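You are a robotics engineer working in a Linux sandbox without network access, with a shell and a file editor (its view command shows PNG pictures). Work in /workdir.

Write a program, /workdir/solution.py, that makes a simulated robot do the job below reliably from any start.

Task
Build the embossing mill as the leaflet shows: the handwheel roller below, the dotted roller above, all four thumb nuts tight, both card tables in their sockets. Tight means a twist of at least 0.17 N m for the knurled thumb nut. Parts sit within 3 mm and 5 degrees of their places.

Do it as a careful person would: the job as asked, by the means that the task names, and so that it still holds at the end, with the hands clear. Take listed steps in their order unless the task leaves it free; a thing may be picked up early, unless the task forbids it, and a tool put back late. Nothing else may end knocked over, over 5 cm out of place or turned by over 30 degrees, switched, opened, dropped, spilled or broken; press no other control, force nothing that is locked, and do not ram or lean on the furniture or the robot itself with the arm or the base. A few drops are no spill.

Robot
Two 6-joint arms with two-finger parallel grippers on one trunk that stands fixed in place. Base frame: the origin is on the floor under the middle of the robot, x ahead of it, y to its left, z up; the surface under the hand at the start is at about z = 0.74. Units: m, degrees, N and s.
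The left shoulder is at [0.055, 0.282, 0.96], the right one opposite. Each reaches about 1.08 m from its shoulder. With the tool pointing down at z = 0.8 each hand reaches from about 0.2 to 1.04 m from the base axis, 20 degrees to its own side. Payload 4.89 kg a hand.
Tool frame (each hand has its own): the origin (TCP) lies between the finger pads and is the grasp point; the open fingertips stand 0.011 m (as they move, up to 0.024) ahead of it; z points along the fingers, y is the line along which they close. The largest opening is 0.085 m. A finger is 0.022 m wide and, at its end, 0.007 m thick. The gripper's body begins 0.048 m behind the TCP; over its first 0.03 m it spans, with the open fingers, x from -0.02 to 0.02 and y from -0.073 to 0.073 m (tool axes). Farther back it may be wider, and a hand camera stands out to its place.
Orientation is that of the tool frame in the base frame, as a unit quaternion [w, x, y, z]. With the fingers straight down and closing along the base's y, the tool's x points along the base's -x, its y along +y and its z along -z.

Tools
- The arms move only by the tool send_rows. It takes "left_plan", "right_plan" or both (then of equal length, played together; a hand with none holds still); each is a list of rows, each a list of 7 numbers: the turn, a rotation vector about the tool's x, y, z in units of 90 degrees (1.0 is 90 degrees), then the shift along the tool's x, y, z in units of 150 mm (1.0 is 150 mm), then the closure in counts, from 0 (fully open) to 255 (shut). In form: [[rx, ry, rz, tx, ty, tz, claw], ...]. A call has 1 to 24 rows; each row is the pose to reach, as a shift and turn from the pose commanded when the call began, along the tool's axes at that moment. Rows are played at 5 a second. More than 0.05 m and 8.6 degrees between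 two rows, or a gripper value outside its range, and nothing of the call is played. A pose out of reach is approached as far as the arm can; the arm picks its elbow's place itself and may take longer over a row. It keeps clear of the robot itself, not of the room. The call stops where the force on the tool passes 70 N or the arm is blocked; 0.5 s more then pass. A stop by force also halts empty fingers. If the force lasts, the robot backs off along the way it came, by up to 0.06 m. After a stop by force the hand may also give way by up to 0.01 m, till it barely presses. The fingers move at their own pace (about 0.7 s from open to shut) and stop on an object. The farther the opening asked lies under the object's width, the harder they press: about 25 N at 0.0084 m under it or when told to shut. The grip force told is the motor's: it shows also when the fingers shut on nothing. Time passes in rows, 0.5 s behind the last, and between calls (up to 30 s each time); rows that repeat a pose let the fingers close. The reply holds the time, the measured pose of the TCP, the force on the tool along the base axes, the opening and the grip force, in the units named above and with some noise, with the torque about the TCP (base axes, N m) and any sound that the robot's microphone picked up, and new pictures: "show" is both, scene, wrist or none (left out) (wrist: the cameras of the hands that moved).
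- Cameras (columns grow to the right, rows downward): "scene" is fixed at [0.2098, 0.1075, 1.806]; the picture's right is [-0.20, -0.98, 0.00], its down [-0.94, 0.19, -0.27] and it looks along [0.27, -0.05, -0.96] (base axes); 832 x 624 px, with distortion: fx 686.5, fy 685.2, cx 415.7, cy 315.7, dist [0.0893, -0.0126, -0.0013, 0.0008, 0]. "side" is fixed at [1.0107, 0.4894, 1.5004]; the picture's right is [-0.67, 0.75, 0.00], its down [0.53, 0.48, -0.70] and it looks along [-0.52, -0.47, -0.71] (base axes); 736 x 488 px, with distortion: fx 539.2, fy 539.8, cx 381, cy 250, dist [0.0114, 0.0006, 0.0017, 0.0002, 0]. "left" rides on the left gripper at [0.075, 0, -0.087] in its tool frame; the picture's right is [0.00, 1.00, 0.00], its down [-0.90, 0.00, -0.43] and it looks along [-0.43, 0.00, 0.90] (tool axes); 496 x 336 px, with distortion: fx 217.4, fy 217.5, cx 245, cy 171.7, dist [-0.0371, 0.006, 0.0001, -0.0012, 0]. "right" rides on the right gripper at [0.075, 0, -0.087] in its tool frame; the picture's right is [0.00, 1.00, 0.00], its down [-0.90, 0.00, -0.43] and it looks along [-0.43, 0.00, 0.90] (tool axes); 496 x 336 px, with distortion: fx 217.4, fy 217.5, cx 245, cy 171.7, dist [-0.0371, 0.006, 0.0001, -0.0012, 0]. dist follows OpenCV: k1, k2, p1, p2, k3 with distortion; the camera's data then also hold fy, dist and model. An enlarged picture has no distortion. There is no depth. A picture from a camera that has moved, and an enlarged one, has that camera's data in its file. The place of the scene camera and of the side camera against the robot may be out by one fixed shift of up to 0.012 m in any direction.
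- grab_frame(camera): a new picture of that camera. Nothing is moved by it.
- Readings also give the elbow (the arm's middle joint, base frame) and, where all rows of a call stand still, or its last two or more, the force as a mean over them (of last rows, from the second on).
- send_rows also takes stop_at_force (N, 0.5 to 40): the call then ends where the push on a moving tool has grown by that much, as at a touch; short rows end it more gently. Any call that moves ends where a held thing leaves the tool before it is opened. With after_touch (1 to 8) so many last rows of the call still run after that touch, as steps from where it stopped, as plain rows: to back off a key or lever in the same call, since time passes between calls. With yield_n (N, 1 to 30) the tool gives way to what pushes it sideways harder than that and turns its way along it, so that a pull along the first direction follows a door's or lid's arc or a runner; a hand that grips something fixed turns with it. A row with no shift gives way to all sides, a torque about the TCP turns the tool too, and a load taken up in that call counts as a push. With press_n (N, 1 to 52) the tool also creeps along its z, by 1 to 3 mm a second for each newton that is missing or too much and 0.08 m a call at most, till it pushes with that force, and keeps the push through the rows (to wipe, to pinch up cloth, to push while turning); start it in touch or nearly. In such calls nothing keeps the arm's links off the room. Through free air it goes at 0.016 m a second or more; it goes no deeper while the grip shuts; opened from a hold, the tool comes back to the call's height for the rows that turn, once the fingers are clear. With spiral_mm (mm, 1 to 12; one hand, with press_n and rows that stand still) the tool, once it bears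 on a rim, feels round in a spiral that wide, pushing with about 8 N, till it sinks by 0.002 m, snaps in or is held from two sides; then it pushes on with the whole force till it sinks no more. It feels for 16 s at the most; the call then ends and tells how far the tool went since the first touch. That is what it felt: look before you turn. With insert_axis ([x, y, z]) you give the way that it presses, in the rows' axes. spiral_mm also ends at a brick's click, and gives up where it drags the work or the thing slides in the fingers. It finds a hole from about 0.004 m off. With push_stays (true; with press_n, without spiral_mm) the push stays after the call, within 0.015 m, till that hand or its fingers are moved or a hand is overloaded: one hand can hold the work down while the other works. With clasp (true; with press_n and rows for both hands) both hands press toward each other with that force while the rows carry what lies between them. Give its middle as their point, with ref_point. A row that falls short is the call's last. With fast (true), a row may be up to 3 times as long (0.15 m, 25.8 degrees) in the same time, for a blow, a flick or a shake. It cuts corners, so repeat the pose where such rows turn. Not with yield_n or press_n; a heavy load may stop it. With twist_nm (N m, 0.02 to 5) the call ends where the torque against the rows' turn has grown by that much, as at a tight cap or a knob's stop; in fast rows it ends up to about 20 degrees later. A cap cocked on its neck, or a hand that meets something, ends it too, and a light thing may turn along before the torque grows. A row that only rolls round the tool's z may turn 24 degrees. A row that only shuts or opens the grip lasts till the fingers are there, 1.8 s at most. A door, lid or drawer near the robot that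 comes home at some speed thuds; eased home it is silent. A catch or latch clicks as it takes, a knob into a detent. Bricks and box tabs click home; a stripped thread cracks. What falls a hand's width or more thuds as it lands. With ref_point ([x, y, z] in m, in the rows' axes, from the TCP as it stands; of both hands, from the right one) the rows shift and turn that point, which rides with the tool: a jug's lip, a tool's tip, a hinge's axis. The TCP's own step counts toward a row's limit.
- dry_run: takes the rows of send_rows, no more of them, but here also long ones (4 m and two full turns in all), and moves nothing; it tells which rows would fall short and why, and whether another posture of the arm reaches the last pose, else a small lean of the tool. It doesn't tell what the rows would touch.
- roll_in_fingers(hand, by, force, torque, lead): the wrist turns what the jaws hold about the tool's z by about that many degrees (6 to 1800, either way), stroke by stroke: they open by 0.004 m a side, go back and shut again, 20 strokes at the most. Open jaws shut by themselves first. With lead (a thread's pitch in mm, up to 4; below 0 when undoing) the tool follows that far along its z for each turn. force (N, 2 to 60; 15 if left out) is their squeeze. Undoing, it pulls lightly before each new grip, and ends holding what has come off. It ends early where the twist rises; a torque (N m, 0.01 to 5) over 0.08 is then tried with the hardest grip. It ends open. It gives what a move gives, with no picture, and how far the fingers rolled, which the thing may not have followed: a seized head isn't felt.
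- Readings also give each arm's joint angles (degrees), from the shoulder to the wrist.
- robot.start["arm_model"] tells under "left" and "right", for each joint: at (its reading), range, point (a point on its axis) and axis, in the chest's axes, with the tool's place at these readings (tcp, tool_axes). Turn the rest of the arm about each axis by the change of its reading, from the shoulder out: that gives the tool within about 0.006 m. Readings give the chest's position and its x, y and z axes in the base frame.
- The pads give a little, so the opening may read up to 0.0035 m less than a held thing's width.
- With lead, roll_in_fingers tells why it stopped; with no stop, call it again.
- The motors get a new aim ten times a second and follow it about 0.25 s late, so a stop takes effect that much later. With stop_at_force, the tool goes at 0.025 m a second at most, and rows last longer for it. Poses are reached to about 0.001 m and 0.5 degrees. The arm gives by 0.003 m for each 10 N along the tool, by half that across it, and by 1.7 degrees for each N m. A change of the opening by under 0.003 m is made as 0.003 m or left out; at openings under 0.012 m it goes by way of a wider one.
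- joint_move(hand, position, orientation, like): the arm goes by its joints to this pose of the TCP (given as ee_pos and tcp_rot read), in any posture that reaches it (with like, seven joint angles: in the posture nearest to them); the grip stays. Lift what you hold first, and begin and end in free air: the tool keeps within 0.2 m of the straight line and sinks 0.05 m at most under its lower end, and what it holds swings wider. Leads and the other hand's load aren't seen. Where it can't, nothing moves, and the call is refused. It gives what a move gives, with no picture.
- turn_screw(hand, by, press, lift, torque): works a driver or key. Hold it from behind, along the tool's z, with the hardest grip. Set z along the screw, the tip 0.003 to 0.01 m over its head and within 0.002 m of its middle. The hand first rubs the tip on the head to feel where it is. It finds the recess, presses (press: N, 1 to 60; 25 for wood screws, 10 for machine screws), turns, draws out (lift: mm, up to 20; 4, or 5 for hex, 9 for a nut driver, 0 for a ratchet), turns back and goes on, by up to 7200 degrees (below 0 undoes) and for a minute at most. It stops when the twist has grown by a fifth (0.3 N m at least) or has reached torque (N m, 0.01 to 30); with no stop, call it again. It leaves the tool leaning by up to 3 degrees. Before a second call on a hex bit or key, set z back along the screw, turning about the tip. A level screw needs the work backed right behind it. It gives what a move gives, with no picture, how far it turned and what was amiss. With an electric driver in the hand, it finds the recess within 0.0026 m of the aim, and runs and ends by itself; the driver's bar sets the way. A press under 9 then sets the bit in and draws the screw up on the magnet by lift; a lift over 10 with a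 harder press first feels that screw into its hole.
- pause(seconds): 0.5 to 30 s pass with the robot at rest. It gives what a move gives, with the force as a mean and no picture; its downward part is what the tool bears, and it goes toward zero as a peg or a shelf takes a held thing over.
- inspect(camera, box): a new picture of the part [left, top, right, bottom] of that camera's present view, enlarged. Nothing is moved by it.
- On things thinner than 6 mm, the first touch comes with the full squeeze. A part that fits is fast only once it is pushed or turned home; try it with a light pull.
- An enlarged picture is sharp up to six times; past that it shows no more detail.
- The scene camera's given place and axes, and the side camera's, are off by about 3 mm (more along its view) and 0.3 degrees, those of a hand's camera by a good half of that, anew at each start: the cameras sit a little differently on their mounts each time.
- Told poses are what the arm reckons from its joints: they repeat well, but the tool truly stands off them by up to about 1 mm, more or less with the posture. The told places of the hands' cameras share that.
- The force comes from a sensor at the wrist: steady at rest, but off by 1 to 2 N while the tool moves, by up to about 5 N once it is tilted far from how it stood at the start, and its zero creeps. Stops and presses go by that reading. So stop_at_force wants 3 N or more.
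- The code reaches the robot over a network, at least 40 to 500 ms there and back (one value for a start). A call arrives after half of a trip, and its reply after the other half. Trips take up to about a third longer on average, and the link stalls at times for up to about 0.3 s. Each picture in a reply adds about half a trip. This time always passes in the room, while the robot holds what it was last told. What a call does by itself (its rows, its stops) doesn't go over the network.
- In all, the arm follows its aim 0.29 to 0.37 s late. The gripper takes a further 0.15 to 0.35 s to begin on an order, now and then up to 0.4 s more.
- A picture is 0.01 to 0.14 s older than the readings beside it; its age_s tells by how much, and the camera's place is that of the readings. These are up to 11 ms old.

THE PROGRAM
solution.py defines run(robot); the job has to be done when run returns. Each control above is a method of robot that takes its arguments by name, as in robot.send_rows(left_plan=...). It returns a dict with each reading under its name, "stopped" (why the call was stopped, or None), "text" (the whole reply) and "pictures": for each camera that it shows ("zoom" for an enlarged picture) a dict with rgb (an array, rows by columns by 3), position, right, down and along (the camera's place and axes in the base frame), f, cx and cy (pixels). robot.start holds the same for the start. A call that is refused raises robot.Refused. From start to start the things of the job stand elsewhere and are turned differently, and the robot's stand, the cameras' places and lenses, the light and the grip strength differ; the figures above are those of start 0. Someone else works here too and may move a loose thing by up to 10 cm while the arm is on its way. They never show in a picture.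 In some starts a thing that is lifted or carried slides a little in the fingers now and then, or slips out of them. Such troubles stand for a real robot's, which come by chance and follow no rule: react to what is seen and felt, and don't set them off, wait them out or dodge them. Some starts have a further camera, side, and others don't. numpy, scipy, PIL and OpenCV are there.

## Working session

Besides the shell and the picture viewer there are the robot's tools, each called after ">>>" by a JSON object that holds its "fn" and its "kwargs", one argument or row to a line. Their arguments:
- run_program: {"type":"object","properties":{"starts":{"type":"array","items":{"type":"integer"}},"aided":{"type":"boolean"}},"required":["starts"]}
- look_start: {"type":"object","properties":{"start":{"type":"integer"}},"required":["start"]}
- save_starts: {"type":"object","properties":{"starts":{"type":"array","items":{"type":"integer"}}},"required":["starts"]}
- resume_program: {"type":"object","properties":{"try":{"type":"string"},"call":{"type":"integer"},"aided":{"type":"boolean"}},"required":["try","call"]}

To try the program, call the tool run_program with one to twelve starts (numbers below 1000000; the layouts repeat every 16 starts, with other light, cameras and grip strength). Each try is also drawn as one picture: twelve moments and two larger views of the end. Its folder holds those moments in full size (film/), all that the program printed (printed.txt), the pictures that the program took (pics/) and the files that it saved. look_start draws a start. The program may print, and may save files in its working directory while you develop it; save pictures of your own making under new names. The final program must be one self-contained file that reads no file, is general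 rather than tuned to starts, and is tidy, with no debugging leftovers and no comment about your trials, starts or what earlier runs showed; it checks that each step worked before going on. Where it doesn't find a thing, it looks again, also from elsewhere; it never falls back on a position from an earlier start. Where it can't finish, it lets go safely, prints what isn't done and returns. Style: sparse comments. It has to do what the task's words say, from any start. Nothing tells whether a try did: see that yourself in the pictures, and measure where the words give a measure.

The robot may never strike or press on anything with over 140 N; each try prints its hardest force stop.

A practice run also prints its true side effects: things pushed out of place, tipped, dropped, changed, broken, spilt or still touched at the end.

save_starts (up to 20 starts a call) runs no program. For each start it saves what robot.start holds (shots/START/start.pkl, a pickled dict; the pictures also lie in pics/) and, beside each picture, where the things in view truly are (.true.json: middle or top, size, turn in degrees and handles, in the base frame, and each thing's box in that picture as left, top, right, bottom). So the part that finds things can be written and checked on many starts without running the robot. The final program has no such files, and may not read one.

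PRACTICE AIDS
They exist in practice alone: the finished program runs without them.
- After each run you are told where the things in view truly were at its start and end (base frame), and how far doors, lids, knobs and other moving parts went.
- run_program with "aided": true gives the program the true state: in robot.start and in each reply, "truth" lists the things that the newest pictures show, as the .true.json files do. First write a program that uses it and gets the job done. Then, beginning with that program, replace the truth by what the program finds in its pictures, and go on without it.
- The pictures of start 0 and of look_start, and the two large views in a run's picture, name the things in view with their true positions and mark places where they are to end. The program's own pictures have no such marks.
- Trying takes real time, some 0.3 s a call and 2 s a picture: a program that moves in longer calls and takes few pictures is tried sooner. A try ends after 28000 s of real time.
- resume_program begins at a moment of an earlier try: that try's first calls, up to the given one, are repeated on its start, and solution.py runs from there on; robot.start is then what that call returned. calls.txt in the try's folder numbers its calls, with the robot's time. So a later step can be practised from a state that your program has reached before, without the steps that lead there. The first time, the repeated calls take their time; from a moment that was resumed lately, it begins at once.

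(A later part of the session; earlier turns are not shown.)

>>> {"fn": "run_program", "kwargs": {
  "starts": [408,409,410,411,412,413,414,415]
}}

```text
start 408: the program ran to its end; ended at 1777 s after 818 calls; force stops 0; side effects: none; picture: runs/030_start408/film.png
truly, at the start (base frame, m): lower bearing block middle [0.332, 0.101, 0.759], turned 1.0 degrees; lower bearing block middle [0.488, -0.351, 0.75], turned -91.0 degrees; spacer block middle [0.528, 0.401, 0.762], turned 17.0 degrees; spacer block middle [0.618, -0.109, 0.762], turned -174.0 degrees; bearing cap middle [0.652, 0.357, 0.754], turned 139.0 degrees; bearing cap middle [0.459, -0.246, 0.757], turned -166.0 degrees; handwheel roller middle [0.329, -0.134, 0.767], turned -77.0 degrees; dotted roller middle [0.387, 0.155, 0.775], turned -90.0 degrees; card table middle [0.505, 0.282, 0.772], turned 107.0 degrees; card table middle [0.604, -0.282, 0.772], turned 104.0 degrees; knurled thumb nut middle [0.441, 0.184, 0.755], turned -46.0 degrees; knurled thumb nut middle [0.337, 0.202, 0.755], turned 129.0 degrees; knurled thumb nut middle [0.413, 0.044, 0.755], turned -39.0 degrees; knurled thumb nut middle [0.542, -0.215, 0.755], turned -81.0 degrees; mill base middle [0.532, 0.04, 0.796], turned -90.0 degrees; grey work board middle [0.472, 0.04, 0.759], turned -90.0 degrees
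truly, at the end (base frame, m): lower bearing block middle [0.532, 0.109, 0.776], turned 90.0 degrees; lower bearing block middle [0.532, -0.031, 0.776], turned -91.0 degrees; spacer block middle [0.532, 0.11, 0.8], turned -90.0 degrees; spacer block middle [0.532, -0.031, 0.8], turned 90.0 degrees; bearing cap middle [0.532, 0.109, 0.821], turned 90.0 degrees; bearing cap middle [0.531, -0.031, 0.821], turned 91.0 degrees; handwheel roller middle [0.532, 0.024, 0.786], turned -90.0 degrees; dotted roller middle [0.532, 0.04, 0.812], turned -90.0 degrees; card table middle [0.574, 0.04, 0.79], turned 90.0 degrees; card table middle [0.49, 0.039, 0.79], turned 90.0 degrees; knurled thumb nut middle [0.504, 0.109, 0.835], turned -90.0 degrees; knurled thumb nut middle [0.56, 0.109, 0.835], turned 75.0 degrees; knurled thumb nut middle [0.504, -0.031, 0.835], turned -36.0 degrees; knurled thumb nut middle [0.56, -0.031, 0.835], turned -88.0 degrees; embossing mill leaflet middle [0.789, -0.037, 0.873], turned -88.0 degrees
stopped in row 5 (right hand): the held thing left the tool; the commanded pose is now the measured one; trying again
stopped in row 5 (right hand): the held thing left the tool; the commanded pose is now the measured one; trying again
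stopped in row 4 (left hand): the held thing left the tool; the commanded pose is now the measured one; trying again
stopped in row 5 (left hand): the held thing left the tool; the commanded pose is now the measured one; trying again
stopped in row 5 (left hand): the held thing left the tool; the commanded pose is now the measured one; trying again
the card table has moved; trying again
all parts are fitted and the nuts are tight

start 409: the program ran to its end; ended at 1542 s after 691 calls; force stops 0; side effects: none; picture: runs/030_start409/film.png
truly, at the start (base frame, m): lower bearing block middle [0.387, 0.298, 0.759], turned 26.0 degrees; lower bearing block middle [0.528, -0.256, 0.759], turned 85.0 degrees; spacer block middle [0.236, 0.146, 0.753], turned -4.0 degrees; spacer block middle [0.452, -0.227, 0.762], turned -13.0 degrees; bearing cap middle [0.516, 0.163, 0.757], turned 17.0 degrees; bearing cap middle [0.27, -0.226, 0.757], turned 162.0 degrees; handwheel roller middle [0.337, -0.141, 0.775], turned -90.0 degrees; dotted roller middle [0.337, 0.105, 0.775], turned -90.0 degrees; card table middle [0.58, 0.346, 0.772], turned 93.0 degrees; card table middle [0.565, -0.354, 0.772], turned 126.0 degrees; knurled thumb nut middle [0.6, 0.252, 0.746], turned 178.0 degrees; knurled thumb nut middle [0.48, 0.256, 0.755], turned -26.0 degrees; knurled thumb nut middle [0.372, -0.343, 0.755], turned -32.0 degrees; knurled thumb nut middle [0.57, -0.049, 0.755], turned 0.0 degrees; embossing mill leaflet middle [0.748, -0.027, 0.873], turned -83.0 degrees; mill base middle [0.482, -0.01, 0.796], turned -90.0 degrees
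truly, at the end (base frame, m): lower bearing block middle [0.481, 0.061, 0.776], turned 90.0 degrees; lower bearing block middle [0.481, -0.08, 0.776], turned 90.0 degrees; spacer block middle [0.482, 0.061, 0.8], turned -90.0 degrees; spacer block middle [0.482, -0.079, 0.8], turned -90.0 degrees; bearing cap middle [0.482, 0.061, 0.821], turned -89.0 degrees; bearing cap middle [0.481, -0.079, 0.821], turned 90.0 degrees; handwheel roller middle [0.481, -0.026, 0.786], turned -90.0 degrees; dotted roller middle [0.482, -0.008, 0.812], turned -90.0 degrees; card table middle [0.44, -0.01, 0.79], turned 90.0 degrees; card table middle [0.524, -0.009, 0.79], turned 90.0 degrees; knurled thumb nut middle [0.454, -0.079, 0.835], turned -179.0 degrees; knurled thumb nut middle [0.51, 0.061, 0.835], turned -34.0 degrees; knurled thumb nut middle [0.454, 0.061, 0.835], turned -63.0 degrees; knurled thumb nut middle [0.51, -0.079, 0.835], turned -6.0 degrees
no thumb nut is to be seen; trying again
the thumb nut has moved; trying again
all parts are fitted and the nuts are tight

start 410: the program ran to its end; ended at 1248 s after 628 calls; force stops 0; side effects: none; picture: runs/030_start410/film.png
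truly, at the start (base frame, m): lower bearing block middle [0.252, 0.135, 0.758], turned -135.0 degrees; lower bearing block middle [0.41, -0.21, 0.759], turned -2.0 degrees; spacer block middle [0.351, 0.303, 0.762], turned 68.0 degrees; spacer block middle [0.253, -0.135, 0.762], turned -49.0 degrees; bearing cap middle [0.577, 0.281, 0.757], turned -82.0 degrees; bearing cap middle [0.482, -0.166, 0.757], turned -63.0 degrees; handwheel roller middle [0.337, -0.091, 0.775], turned -90.0 degrees; dotted roller middle [0.337, 0.155, 0.775], turned -90.0 degrees; card table middle [0.564, 0.388, 0.772], turned -18.0 degrees; card table middle [0.526, -0.353, 0.77], turned -52.0 degrees; knurled thumb nut middle [0.444, -0.076, 0.755], turned 97.0 degrees; knurled thumb nut middle [0.406, 0.225, 0.755], turned -92.0 degrees; knurled thumb nut middle [0.343, -0.251, 0.755], turned -57.0 degrees; knurled thumb nut middle [0.382, 0.082, 0.755], turned -98.0 degrees; embossing mill leaflet middle [0.706, -0.021, 0.873], turned -92.0 degrees; mill base middle [0.482, 0.04, 0.796], turned -90.0 degrees
truly, at the end (base frame, m): lower bearing block middle [0.482, 0.11, 0.776], turned -90.0 degrees; lower bearing block middle [0.482, -0.03, 0.776], turned -90.0 degrees; spacer block middle [0.482, 0.11, 0.8], turned 90.0 degrees; spacer block middle [0.483, -0.03, 0.8], turned -90.0 degrees; bearing cap middle [0.482, 0.11, 0.821], turned -90.0 degrees; bearing cap middle [0.483, -0.03, 0.821], turned -90.0 degrees; handwheel roller middle [0.482, 0.025, 0.786], turned -90.0 degrees; dotted roller middle [0.482, 0.039, 0.812], turned -90.0 degrees; card table middle [0.524, 0.041, 0.79], turned -90.0 degrees; card table middle [0.44, 0.04, 0.79], turned -90.0 degrees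; knurled thumb nut middle [0.51, -0.03, 0.835], turned 31.0 degrees; knurled thumb nut middle [0.454, 0.11, 0.835], turned -146.0 degrees; knurled thumb nut middle [0.454, -0.03, 0.835], turned -47.0 degrees; knurled thumb nut middle [0.51, 0.11, 0.835], turned -109.0 degrees; embossing mill leaflet middle [0.706, -0.021, 0.873], turned -92.0 degrees
all parts are fitted and the nuts are tight

start 411: the program ran to its end; ended at 3977 s after 1517 calls; force stops 0; side effects: none; picture: runs/030_start411/film.png
truly, at the start (base frame, m): lower bearing block middle [0.452, 0.295, 0.759], turned -90.0 degrees; lower bearing block middle [0.456, -0.324, 0.759], turned -174.0 degrees; spacer block middle [0.554, 0.244, 0.762], turned -135.0 degrees; spacer block middle [0.489, -0.179, 0.762], turned -40.0 degrees; bearing cap middle [0.376, 0.343, 0.757], turned -15.0 degrees; bearing cap middle [0.36, -0.239, 0.757], turned 93.0 degrees; handwheel roller middle [0.337, -0.091, 0.775], turned -90.0 degrees; dotted roller middle [0.337, 0.155, 0.775], turned -90.0 degrees; card table middle [0.512, 0.412, 0.772], turned 116.0 degrees; card table middle [0.604, -0.293, 0.769], turned 147.0 degrees; knurled thumb nut middle [0.469, 0.25, 0.755], turned 39.0 degrees; knurled thumb nut middle [0.281, 0.118, 0.755], turned -129.0 degrees; knurled thumb nut middle [0.325, 0.043, 0.755], turned -2.0 degrees; knurled thumb nut middle [0.265, -0.069, 0.755], turned 176.0 degrees; embossing mill leaflet middle [0.728, 0.112, 0.873], turned -87.0 degrees; mill base middle [0.482, 0.04, 0.796], turned -90.0 degrees
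truly, at the end (base frame, m): lower bearing block middle [0.482, 0.109, 0.776], turned -90.0 degrees; lower bearing block middle [0.482, -0.031, 0.776], turned -90.0 degrees; spacer block middle [0.481, 0.11, 0.8], turned 90.0 degrees; spacer block middle [0.482, -0.031, 0.8], turned -90.0 degrees; bearing cap middle [0.376, 0.343, 0.757], turned -15.0 degrees; bearing cap middle [0.36, -0.239, 0.757], turned 93.0 degrees; handwheel roller middle [0.482, 0.023, 0.786], turned -90.0 degrees; dotted roller middle [0.454, 0.145, 0.762], turned 179.0 degrees; card table middle [0.512, 0.412, 0.772], turned 116.0 degrees; card table middle [0.604, -0.294, 0.769], turned 148.0 degrees; knurled thumb nut middle [0.471, 0.252, 0.755], turned 32.0 degrees; knurled thumb nut middle [0.281, 0.118, 0.755], turned -129.0 degrees; knurled thumb nut middle [0.325, 0.043, 0.755], turned -2.0 degrees; knurled thumb nut middle [0.265, -0.069, 0.755], turned 176.0 degrees
the dotted roller doesn't go into its place; trying again
there is no way to take the dotted roller; trying again
there is no way to take the dotted roller; trying again
there is no way to take the dotted roller; trying again
there is no way to take the dotted roller; trying again
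there is no way to take the dotted roller; trying again
the dotted roller isn't where it seemed to be; trying again
there is no way to take the dotted roller; trying again
there is no way to take the dotted roller; trying again
there is no way to take the dotted roller; trying again
there is no way to take the dotted roller; trying again
there is no way to take the dotted roller; trying again
the dotted roller isn't where it seemed to be; trying again
there is no way to take the dotted roller; trying again
the dotted roller isn't where it seemed to be; trying again
there is no way to take the dotted roller; trying again
there is no way to take the dotted roller; trying again
the dotted roller isn't where it seemed to be; trying again
there is no way to take the dotted roller; trying again
the dotted roller isn't where it seemed to be; trying again
there is no way to take the dotted roller; trying again
the dotted roller isn't where it seemed to be; trying again
there is no way to take the dotted roller; trying again
there is no way to take the dotted roller; trying again
there is no way to take the dotted roller; trying again
stopped: the dotted roller couldn't be fitted
not done: dotted roller, bearing cap, bearing cap, thumb nut, thumb nut, thumb nut, thumb nut, card table, card table

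start 412: the program ran to its end; ended at 1377 s after 701 calls; force stops 0; side effects: none; picture: runs/030_start412/film.png
truly, at the start (base frame, m): lower bearing block middle [0.571, 0.205, 0.759], turned -179.0 degrees; lower bearing block middle [0.46, -0.18, 0.759], turned 173.0 degrees; spacer block middle [0.275, -0.017, 0.75], turned 9.0 degrees; spacer block middle [0.515, -0.188, 0.762], turned 26.0 degrees; bearing cap middle [0.502, 0.24, 0.757], turned -90.0 degrees; bearing cap middle [0.436, -0.284, 0.757], turned 104.0 degrees; handwheel roller middle [0.33, 0.199, 0.767], turned 90.0 degrees; dotted roller middle [0.387, 0.155, 0.775], turned -90.0 degrees; card table middle [0.6, 0.353, 0.772], turned -117.0 degrees; card table middle [0.328, -0.154, 0.772], turned -44.0 degrees; knurled thumb nut middle [0.446, 0.336, 0.755], turned -37.0 degrees; knurled thumb nut middle [0.43, 0.23, 0.755], turned 150.0 degrees; knurled thumb nut middle [0.387, -0.041, 0.755], turned 91.0 degrees; knurled thumb nut middle [0.632, -0.234, 0.755], turned -96.0 degrees; embossing mill leaflet middle [0.772, 0.106, 0.873], turned -87.0 degrees; mill base middle [0.532, 0.04, 0.796], turned -90.0 degrees
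truly, at the end (base frame, m): lower bearing block middle [0.532, 0.11, 0.776], turned -90.0 degrees; lower bearing block middle [0.532, -0.03, 0.776], turned 90.0 degrees; spacer block middle [0.532, 0.11, 0.8], turned -90.0 degrees; spacer block middle [0.532, -0.03, 0.8], turned -90.0 degrees; bearing cap middle [0.532, 0.11, 0.821], turned 89.0 degrees; bearing cap middle [0.532, -0.03, 0.821], turned -90.0 degrees; handwheel roller middle [0.532, 0.025, 0.786], turned -90.0 degrees; dotted roller middle [0.532, 0.04, 0.812], turned 90.0 degrees; card table middle [0.49, 0.04, 0.79], turned -90.0 degrees; card table middle [0.574, 0.04, 0.79], turned -90.0 degrees; knurled thumb nut middle [0.56, 0.11, 0.835], turned -44.0 degrees; knurled thumb nut middle [0.504, 0.11, 0.835], turned 149.0 degrees; knurled thumb nut middle [0.504, -0.03, 0.835], turned 38.0 degrees; knurled thumb nut middle [0.56, -0.03, 0.835], turned -112.0 degrees
stopped in row 4 (left hand): the held thing left the tool; the commanded pose is now the measured one; trying again
all parts are fitted and the nuts are tight

start 413: the program ran to its end; ended at 1846 s after 874 calls; force stops 0; side effects: none; picture: runs/030_start413/film.png
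truly, at the start (base frame, m): lower bearing block middle [0.782, 0.309, 0.759], turned -100.0 degrees; lower bearing block middle [0.543, -0.249, 0.759], turned -131.0 degrees; spacer block middle [0.55, 0.348, 0.762], turned 178.0 degrees; spacer block middle [0.692, 0.157, 0.762], turned 90.0 degrees; bearing cap middle [0.48, 0.245, 0.757], turned -167.0 degrees; bearing cap middle [0.635, -0.186, 0.757], turned -142.0 degrees; handwheel roller middle [0.537, -0.091, 0.775], turned -90.0 degrees; dotted roller middle [0.537, 0.155, 0.775], turned -90.0 degrees; card table middle [0.77, 0.429, 0.771], turned -102.0 degrees; card table middle [0.61, -0.383, 0.76], turned -31.0 degrees; knurled thumb nut middle [0.779, 0.167, 0.755], turned -73.0 degrees; knurled thumb nut middle [0.659, 0.434, 0.746], turned 117.0 degrees; knurled thumb nut middle [0.778, 0.008, 0.755], turned -93.0 degrees; knurled thumb nut middle [0.446, -0.122, 0.751], turned 93.0 degrees; embossing mill leaflet middle [0.915, -0.041, 0.873], turned -91.0 degrees; mill base middle [0.682, 0.04, 0.796], turned -90.0 degrees
truly, at the end (base frame, m): lower bearing block middle [0.683, 0.111, 0.776], turned -90.0 degrees; lower bearing block middle [0.682, -0.03, 0.776], turned -90.0 degrees; spacer block middle [0.683, -0.03, 0.8], turned -90.0 degrees; spacer block middle [0.682, 0.11, 0.8], turned 90.0 degrees; bearing cap middle [0.682, 0.11, 0.821], turned 90.0 degrees; bearing cap middle [0.683, -0.029, 0.821], turned 90.0 degrees; handwheel roller middle [0.682, 0.025, 0.786], turned -90.0 degrees; dotted roller middle [0.682, 0.039, 0.812], turned -90.0 degrees; card table middle [0.64, 0.041, 0.79], turned -90.0 degrees; card table middle [0.725, 0.04, 0.79], turned -90.0 degrees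; knurled thumb nut middle [0.655, 0.11, 0.835], turned -111.0 degrees; knurled thumb nut middle [0.711, 0.11, 0.835], turned -170.0 degrees; knurled thumb nut middle [0.711, -0.03, 0.835], turned -127.0 degrees; knurled thumb nut middle [0.655, -0.03, 0.835], turned 7.0 degrees; embossing mill leaflet middle [0.915, -0.041, 0.873], turned -91.0 degrees
stopped in row 8 (left hand): the held thing left the tool; the commanded pose is now the measured one; trying again
stopped in row 4 (left hand): the held thing left the tool; the commanded pose is now the measured one; trying again
stopped in row 5 (left hand): the held thing left the tool; the commanded pose is now the measured one; trying again
stopped in row 3 (left hand): the held thing left the tool; the commanded pose is now the measured one; trying again
stopped in row 6 (right hand): the held thing left the tool; the commanded pose is now the measured one; trying again
all parts are fitted and the nuts are tight

start 414: the program ran to its end; ended at 1094 s after 589 calls; force stops 0; side effects: none; picture: runs/030_start414/film.png
truly, at the start (base frame, m): lower bearing block middle [0.412, 0.274, 0.759], turned 86.0 degrees; lower bearing block middle [0.365, -0.268, 0.759], turned -146.0 degrees; spacer block middle [0.51, 0.201, 0.762], turned -52.0 degrees; spacer block middle [0.429, -0.123, 0.762], turned -46.0 degrees; bearing cap middle [0.463, 0.448, 0.75], turned -149.0 degrees; bearing cap middle [0.338, 0.049, 0.757], turned -88.0 degrees; handwheel roller middle [0.337, -0.091, 0.775], turned -90.0 degrees; dotted roller middle [0.337, 0.155, 0.775], turned -90.0 degrees; card table middle [0.497, 0.365, 0.772], turned 0.0 degrees; card table middle [0.489, -0.261,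 0.772], turned 36.0 degrees; knurled thumb nut middle [0.601, 0.362, 0.746], turned -136.0 degrees; knurled thumb nut middle [0.38, 0.352, 0.755], turned -45.0 degrees; knurled thumb nut middle [0.381, 0.135, 0.755], turned -136.0 degrees; knurled thumb nut middle [0.577, -0.126, 0.755], turned -115.0 degrees; mill base middle [0.482, 0.04, 0.796], turned -90.0 degrees; embossing mill leaflet middle [0.744, 0.062, 0.873], turned -88.0 degrees
truly, at the end (base frame, m): lower bearing block middle [0.482, 0.11, 0.776], turned 90.0 degrees; lower bearing block middle [0.482, -0.03, 0.776], turned -90.0 degrees; spacer block middle [0.482, 0.11, 0.8], turned -90.0 degrees; spacer block middle [0.482, -0.03, 0.8], turned -90.0 degrees; bearing cap middle [0.483, 0.11, 0.821], turned 90.0 degrees; bearing cap middle [0.482, -0.029, 0.821], turned -90.0 degrees; handwheel roller middle [0.482, 0.024, 0.786], turned -90.0 degrees; dotted roller middle [0.482, 0.041, 0.812], turned -90.0 degrees; card table middle [0.44, 0.04, 0.79], turned 90.0 degrees; card table middle [0.524, 0.04, 0.79], turned 90.0 degrees; knurled thumb nut middle [0.51, 0.11, 0.835], turned -141.0 degrees; knurled thumb nut middle [0.454, 0.11, 0.835], turned -58.0 degrees; knurled thumb nut middle [0.454, -0.03, 0.835], turned -150.0 degrees; knurled thumb nut middle [0.51, -0.03, 0.835], turned -130.0 degrees
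all parts are fitted and the nuts are tight

start 415: the program ran to its end; ended at 1093 s after 588 calls; force stops 0; side effects: none; picture: runs/030_start415/film.png
truly, at the start (base frame, m): lower bearing block middle [0.523, 0.242, 0.759], turned 69.0 degrees; lower bearing block middle [0.676, -0.339, 0.759], turned 0.0 degrees; spacer block middle [0.428, 0.272, 0.762], turned 90.0 degrees; spacer block middle [0.552, -0.105, 0.762], turned -90.0 degrees; bearing cap middle [0.374, 0.139, 0.757], turned 26.0 degrees; bearing cap middle [0.468, -0.28, 0.757], turned 119.0 degrees; handwheel roller middle [0.437, -0.091, 0.775], turned -90.0 degrees; dotted roller middle [0.437, 0.155, 0.775], turned -90.0 degrees; card table middle [0.624, 0.416, 0.772], turned 125.0 degrees; card table middle [0.557, -0.282, 0.772], turned -79.0 degrees; knurled thumb nut middle [0.602, 0.237, 0.755], turned -144.0 degrees; knurled thumb nut middle [0.619, 0.302, 0.755], turned 12.0 degrees; knurled thumb nut middle [0.505, -0.193, 0.755], turned 58.0 degrees; knurled thumb nut middle [0.422, -0.219, 0.755], turned -177.0 degrees; mill base middle [0.582, 0.04, 0.796], turned -90.0 degrees; grey work board middle [0.522, 0.04, 0.759], turned -90.0 degrees
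truly, at the end (base frame, m): lower bearing block middle [0.582, 0.109, 0.776], turned 90.0 degrees; lower bearing block middle [0.582, -0.03, 0.776], turned 90.0 degrees; spacer block middle [0.582, 0.11, 0.8], turned 90.0 degrees; spacer block middle [0.582, -0.03, 0.8], turned -90.0 degrees; bearing cap middle [0.582, 0.11, 0.821], turned 89.0 degrees; bearing cap middle [0.582, -0.03, 0.821], turned -90.0 degrees; handwheel roller middle [0.582, 0.023, 0.786], turned -90.0 degrees; dotted roller middle [0.582, 0.041, 0.812], turned -90.0 degrees; card table middle [0.624, 0.039, 0.79], turned 90.0 degrees; card table middle [0.54, 0.04, 0.79], turned -91.0 degrees; knurled thumb nut middle [0.61, 0.11, 0.835], turned -158.0 degrees; knurled thumb nut middle [0.554, 0.11, 0.835], turned -18.0 degrees; knurled thumb nut middle [0.554, -0.03, 0.835], turned 56.0 degrees; knurled thumb nut middle [0.61, -0.03, 0.835], turned 169.0 degrees
all parts are fitted and the nuts are tight
```

```bash
cd /workdir; ls runs/030_start411 runs/030_start411/film; head -5 runs/030_start411/calls.txt | cut -c1-200; grep -n "press_n" runs/030_start411/calls.txt | cut -c1-220 | head -20
```

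```text
runs/030_start411:
calls.txt
film
film.png
pics
printed.txt
solution.py

runs/030_start411/film:
00_0s.png
01_80s.png
02_184s.png
03_328s.png
04_521s.png
05_834s.png
06_1225s.png
07_1625s.png
08_2071s.png
09_2609s.png
10_3255s.png
11_3977s.png
1 0.1 s inspect
2 0.5 s inspect
3 4.4 s send_rows
4 4.5 s dry_run
5 7.8 s send_rows
```

View /workdir/runs/030_start411/film.png

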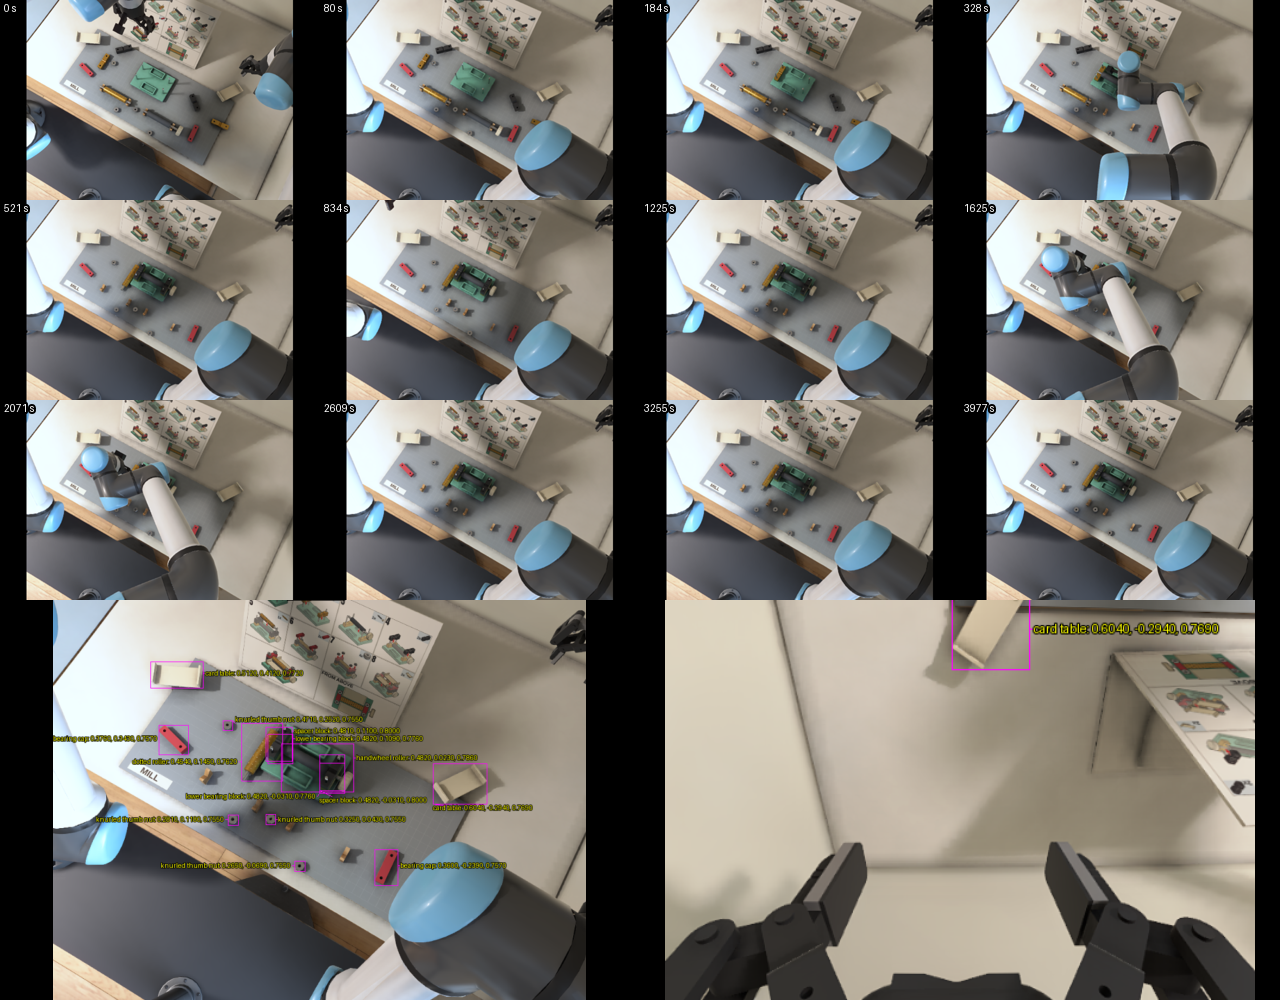

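```bash
cd /workdir && cmp solution.py tmp/final_v1.py && echo same && wc -l src/*.py
```

```text
same
  206 src/a_geom.py
  206 src/b_models.py
  181 src/c_fit.py
  324 src/d_find.py
  160 src/e_arm.py
  172 src/f_plan.py
  487 src/g_job.py
 1736 total
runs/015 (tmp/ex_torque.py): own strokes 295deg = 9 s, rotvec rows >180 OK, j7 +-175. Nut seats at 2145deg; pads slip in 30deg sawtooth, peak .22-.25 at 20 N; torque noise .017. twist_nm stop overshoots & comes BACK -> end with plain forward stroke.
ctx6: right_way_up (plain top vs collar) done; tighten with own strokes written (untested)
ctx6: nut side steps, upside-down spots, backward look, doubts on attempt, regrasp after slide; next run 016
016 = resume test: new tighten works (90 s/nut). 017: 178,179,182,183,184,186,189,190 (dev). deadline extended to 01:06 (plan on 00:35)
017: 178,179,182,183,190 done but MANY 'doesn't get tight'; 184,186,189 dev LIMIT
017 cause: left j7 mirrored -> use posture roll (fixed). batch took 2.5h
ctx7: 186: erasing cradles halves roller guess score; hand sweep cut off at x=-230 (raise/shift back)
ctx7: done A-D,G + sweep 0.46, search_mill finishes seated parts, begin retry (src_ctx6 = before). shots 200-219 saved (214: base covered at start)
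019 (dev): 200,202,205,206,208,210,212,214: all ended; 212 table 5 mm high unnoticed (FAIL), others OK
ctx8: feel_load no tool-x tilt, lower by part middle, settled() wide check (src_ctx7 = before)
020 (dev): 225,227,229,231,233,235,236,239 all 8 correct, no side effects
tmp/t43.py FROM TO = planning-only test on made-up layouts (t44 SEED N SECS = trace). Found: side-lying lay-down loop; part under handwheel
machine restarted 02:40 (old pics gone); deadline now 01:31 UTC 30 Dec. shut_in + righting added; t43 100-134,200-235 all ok
```

```bash
cd /workdir && cat runs/030_start411/printed.txt | head -60; ls runs/030_start411; ls runs/030_start411/pics | wc -l; head -5 runs/030_start411/calls.txt
```

```text
the dotted roller doesn't go into its place; trying again
there is no way to take the dotted roller; trying again
there is no way to take the dotted roller; trying again
there is no way to take the dotted roller; trying again
there is no way to take the dotted roller; trying again
there is no way to take the dotted roller; trying again
the dotted roller isn't where it seemed to be; trying again
there is no way to take the dotted roller; trying again
there is no way to take the dotted roller; trying again
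there is no way to take the dotted roller; trying again
there is no way to take the dotted roller; trying again
there is no way to take the dotted roller; trying again
the dotted roller isn't where it seemed to be; trying again
there is no way to take the dotted roller; trying again
the dotted roller isn't where it seemed to be; trying again
there is no way to take the dotted roller; trying again
there is no way to take the dotted roller; trying again
the dotted roller isn't where it seemed to be; trying again
there is no way to take the dotted roller; trying again
the dotted roller isn't where it seemed to be; trying again
there is no way to take the dotted roller; trying again
the dotted roller isn't where it seemed to be; trying again
there is no way to take the dotted roller; trying again
there is no way to take the dotted roller; trying again
there is no way to take the dotted roller; trying again
stopped: the dotted roller couldn't be fitted
not done: dotted roller, bearing cap, bearing cap, thumb nut, thumb nut, thumb nut, thumb nut, card table, card table
calls.txt
film
film.png
pics
printed.txt
solution.py
1814
1 0.1 s inspect
2 0.5 s inspect
3 4.4 s send_rows
4 4.5 s dry_run
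5 7.8 s send_rows
```

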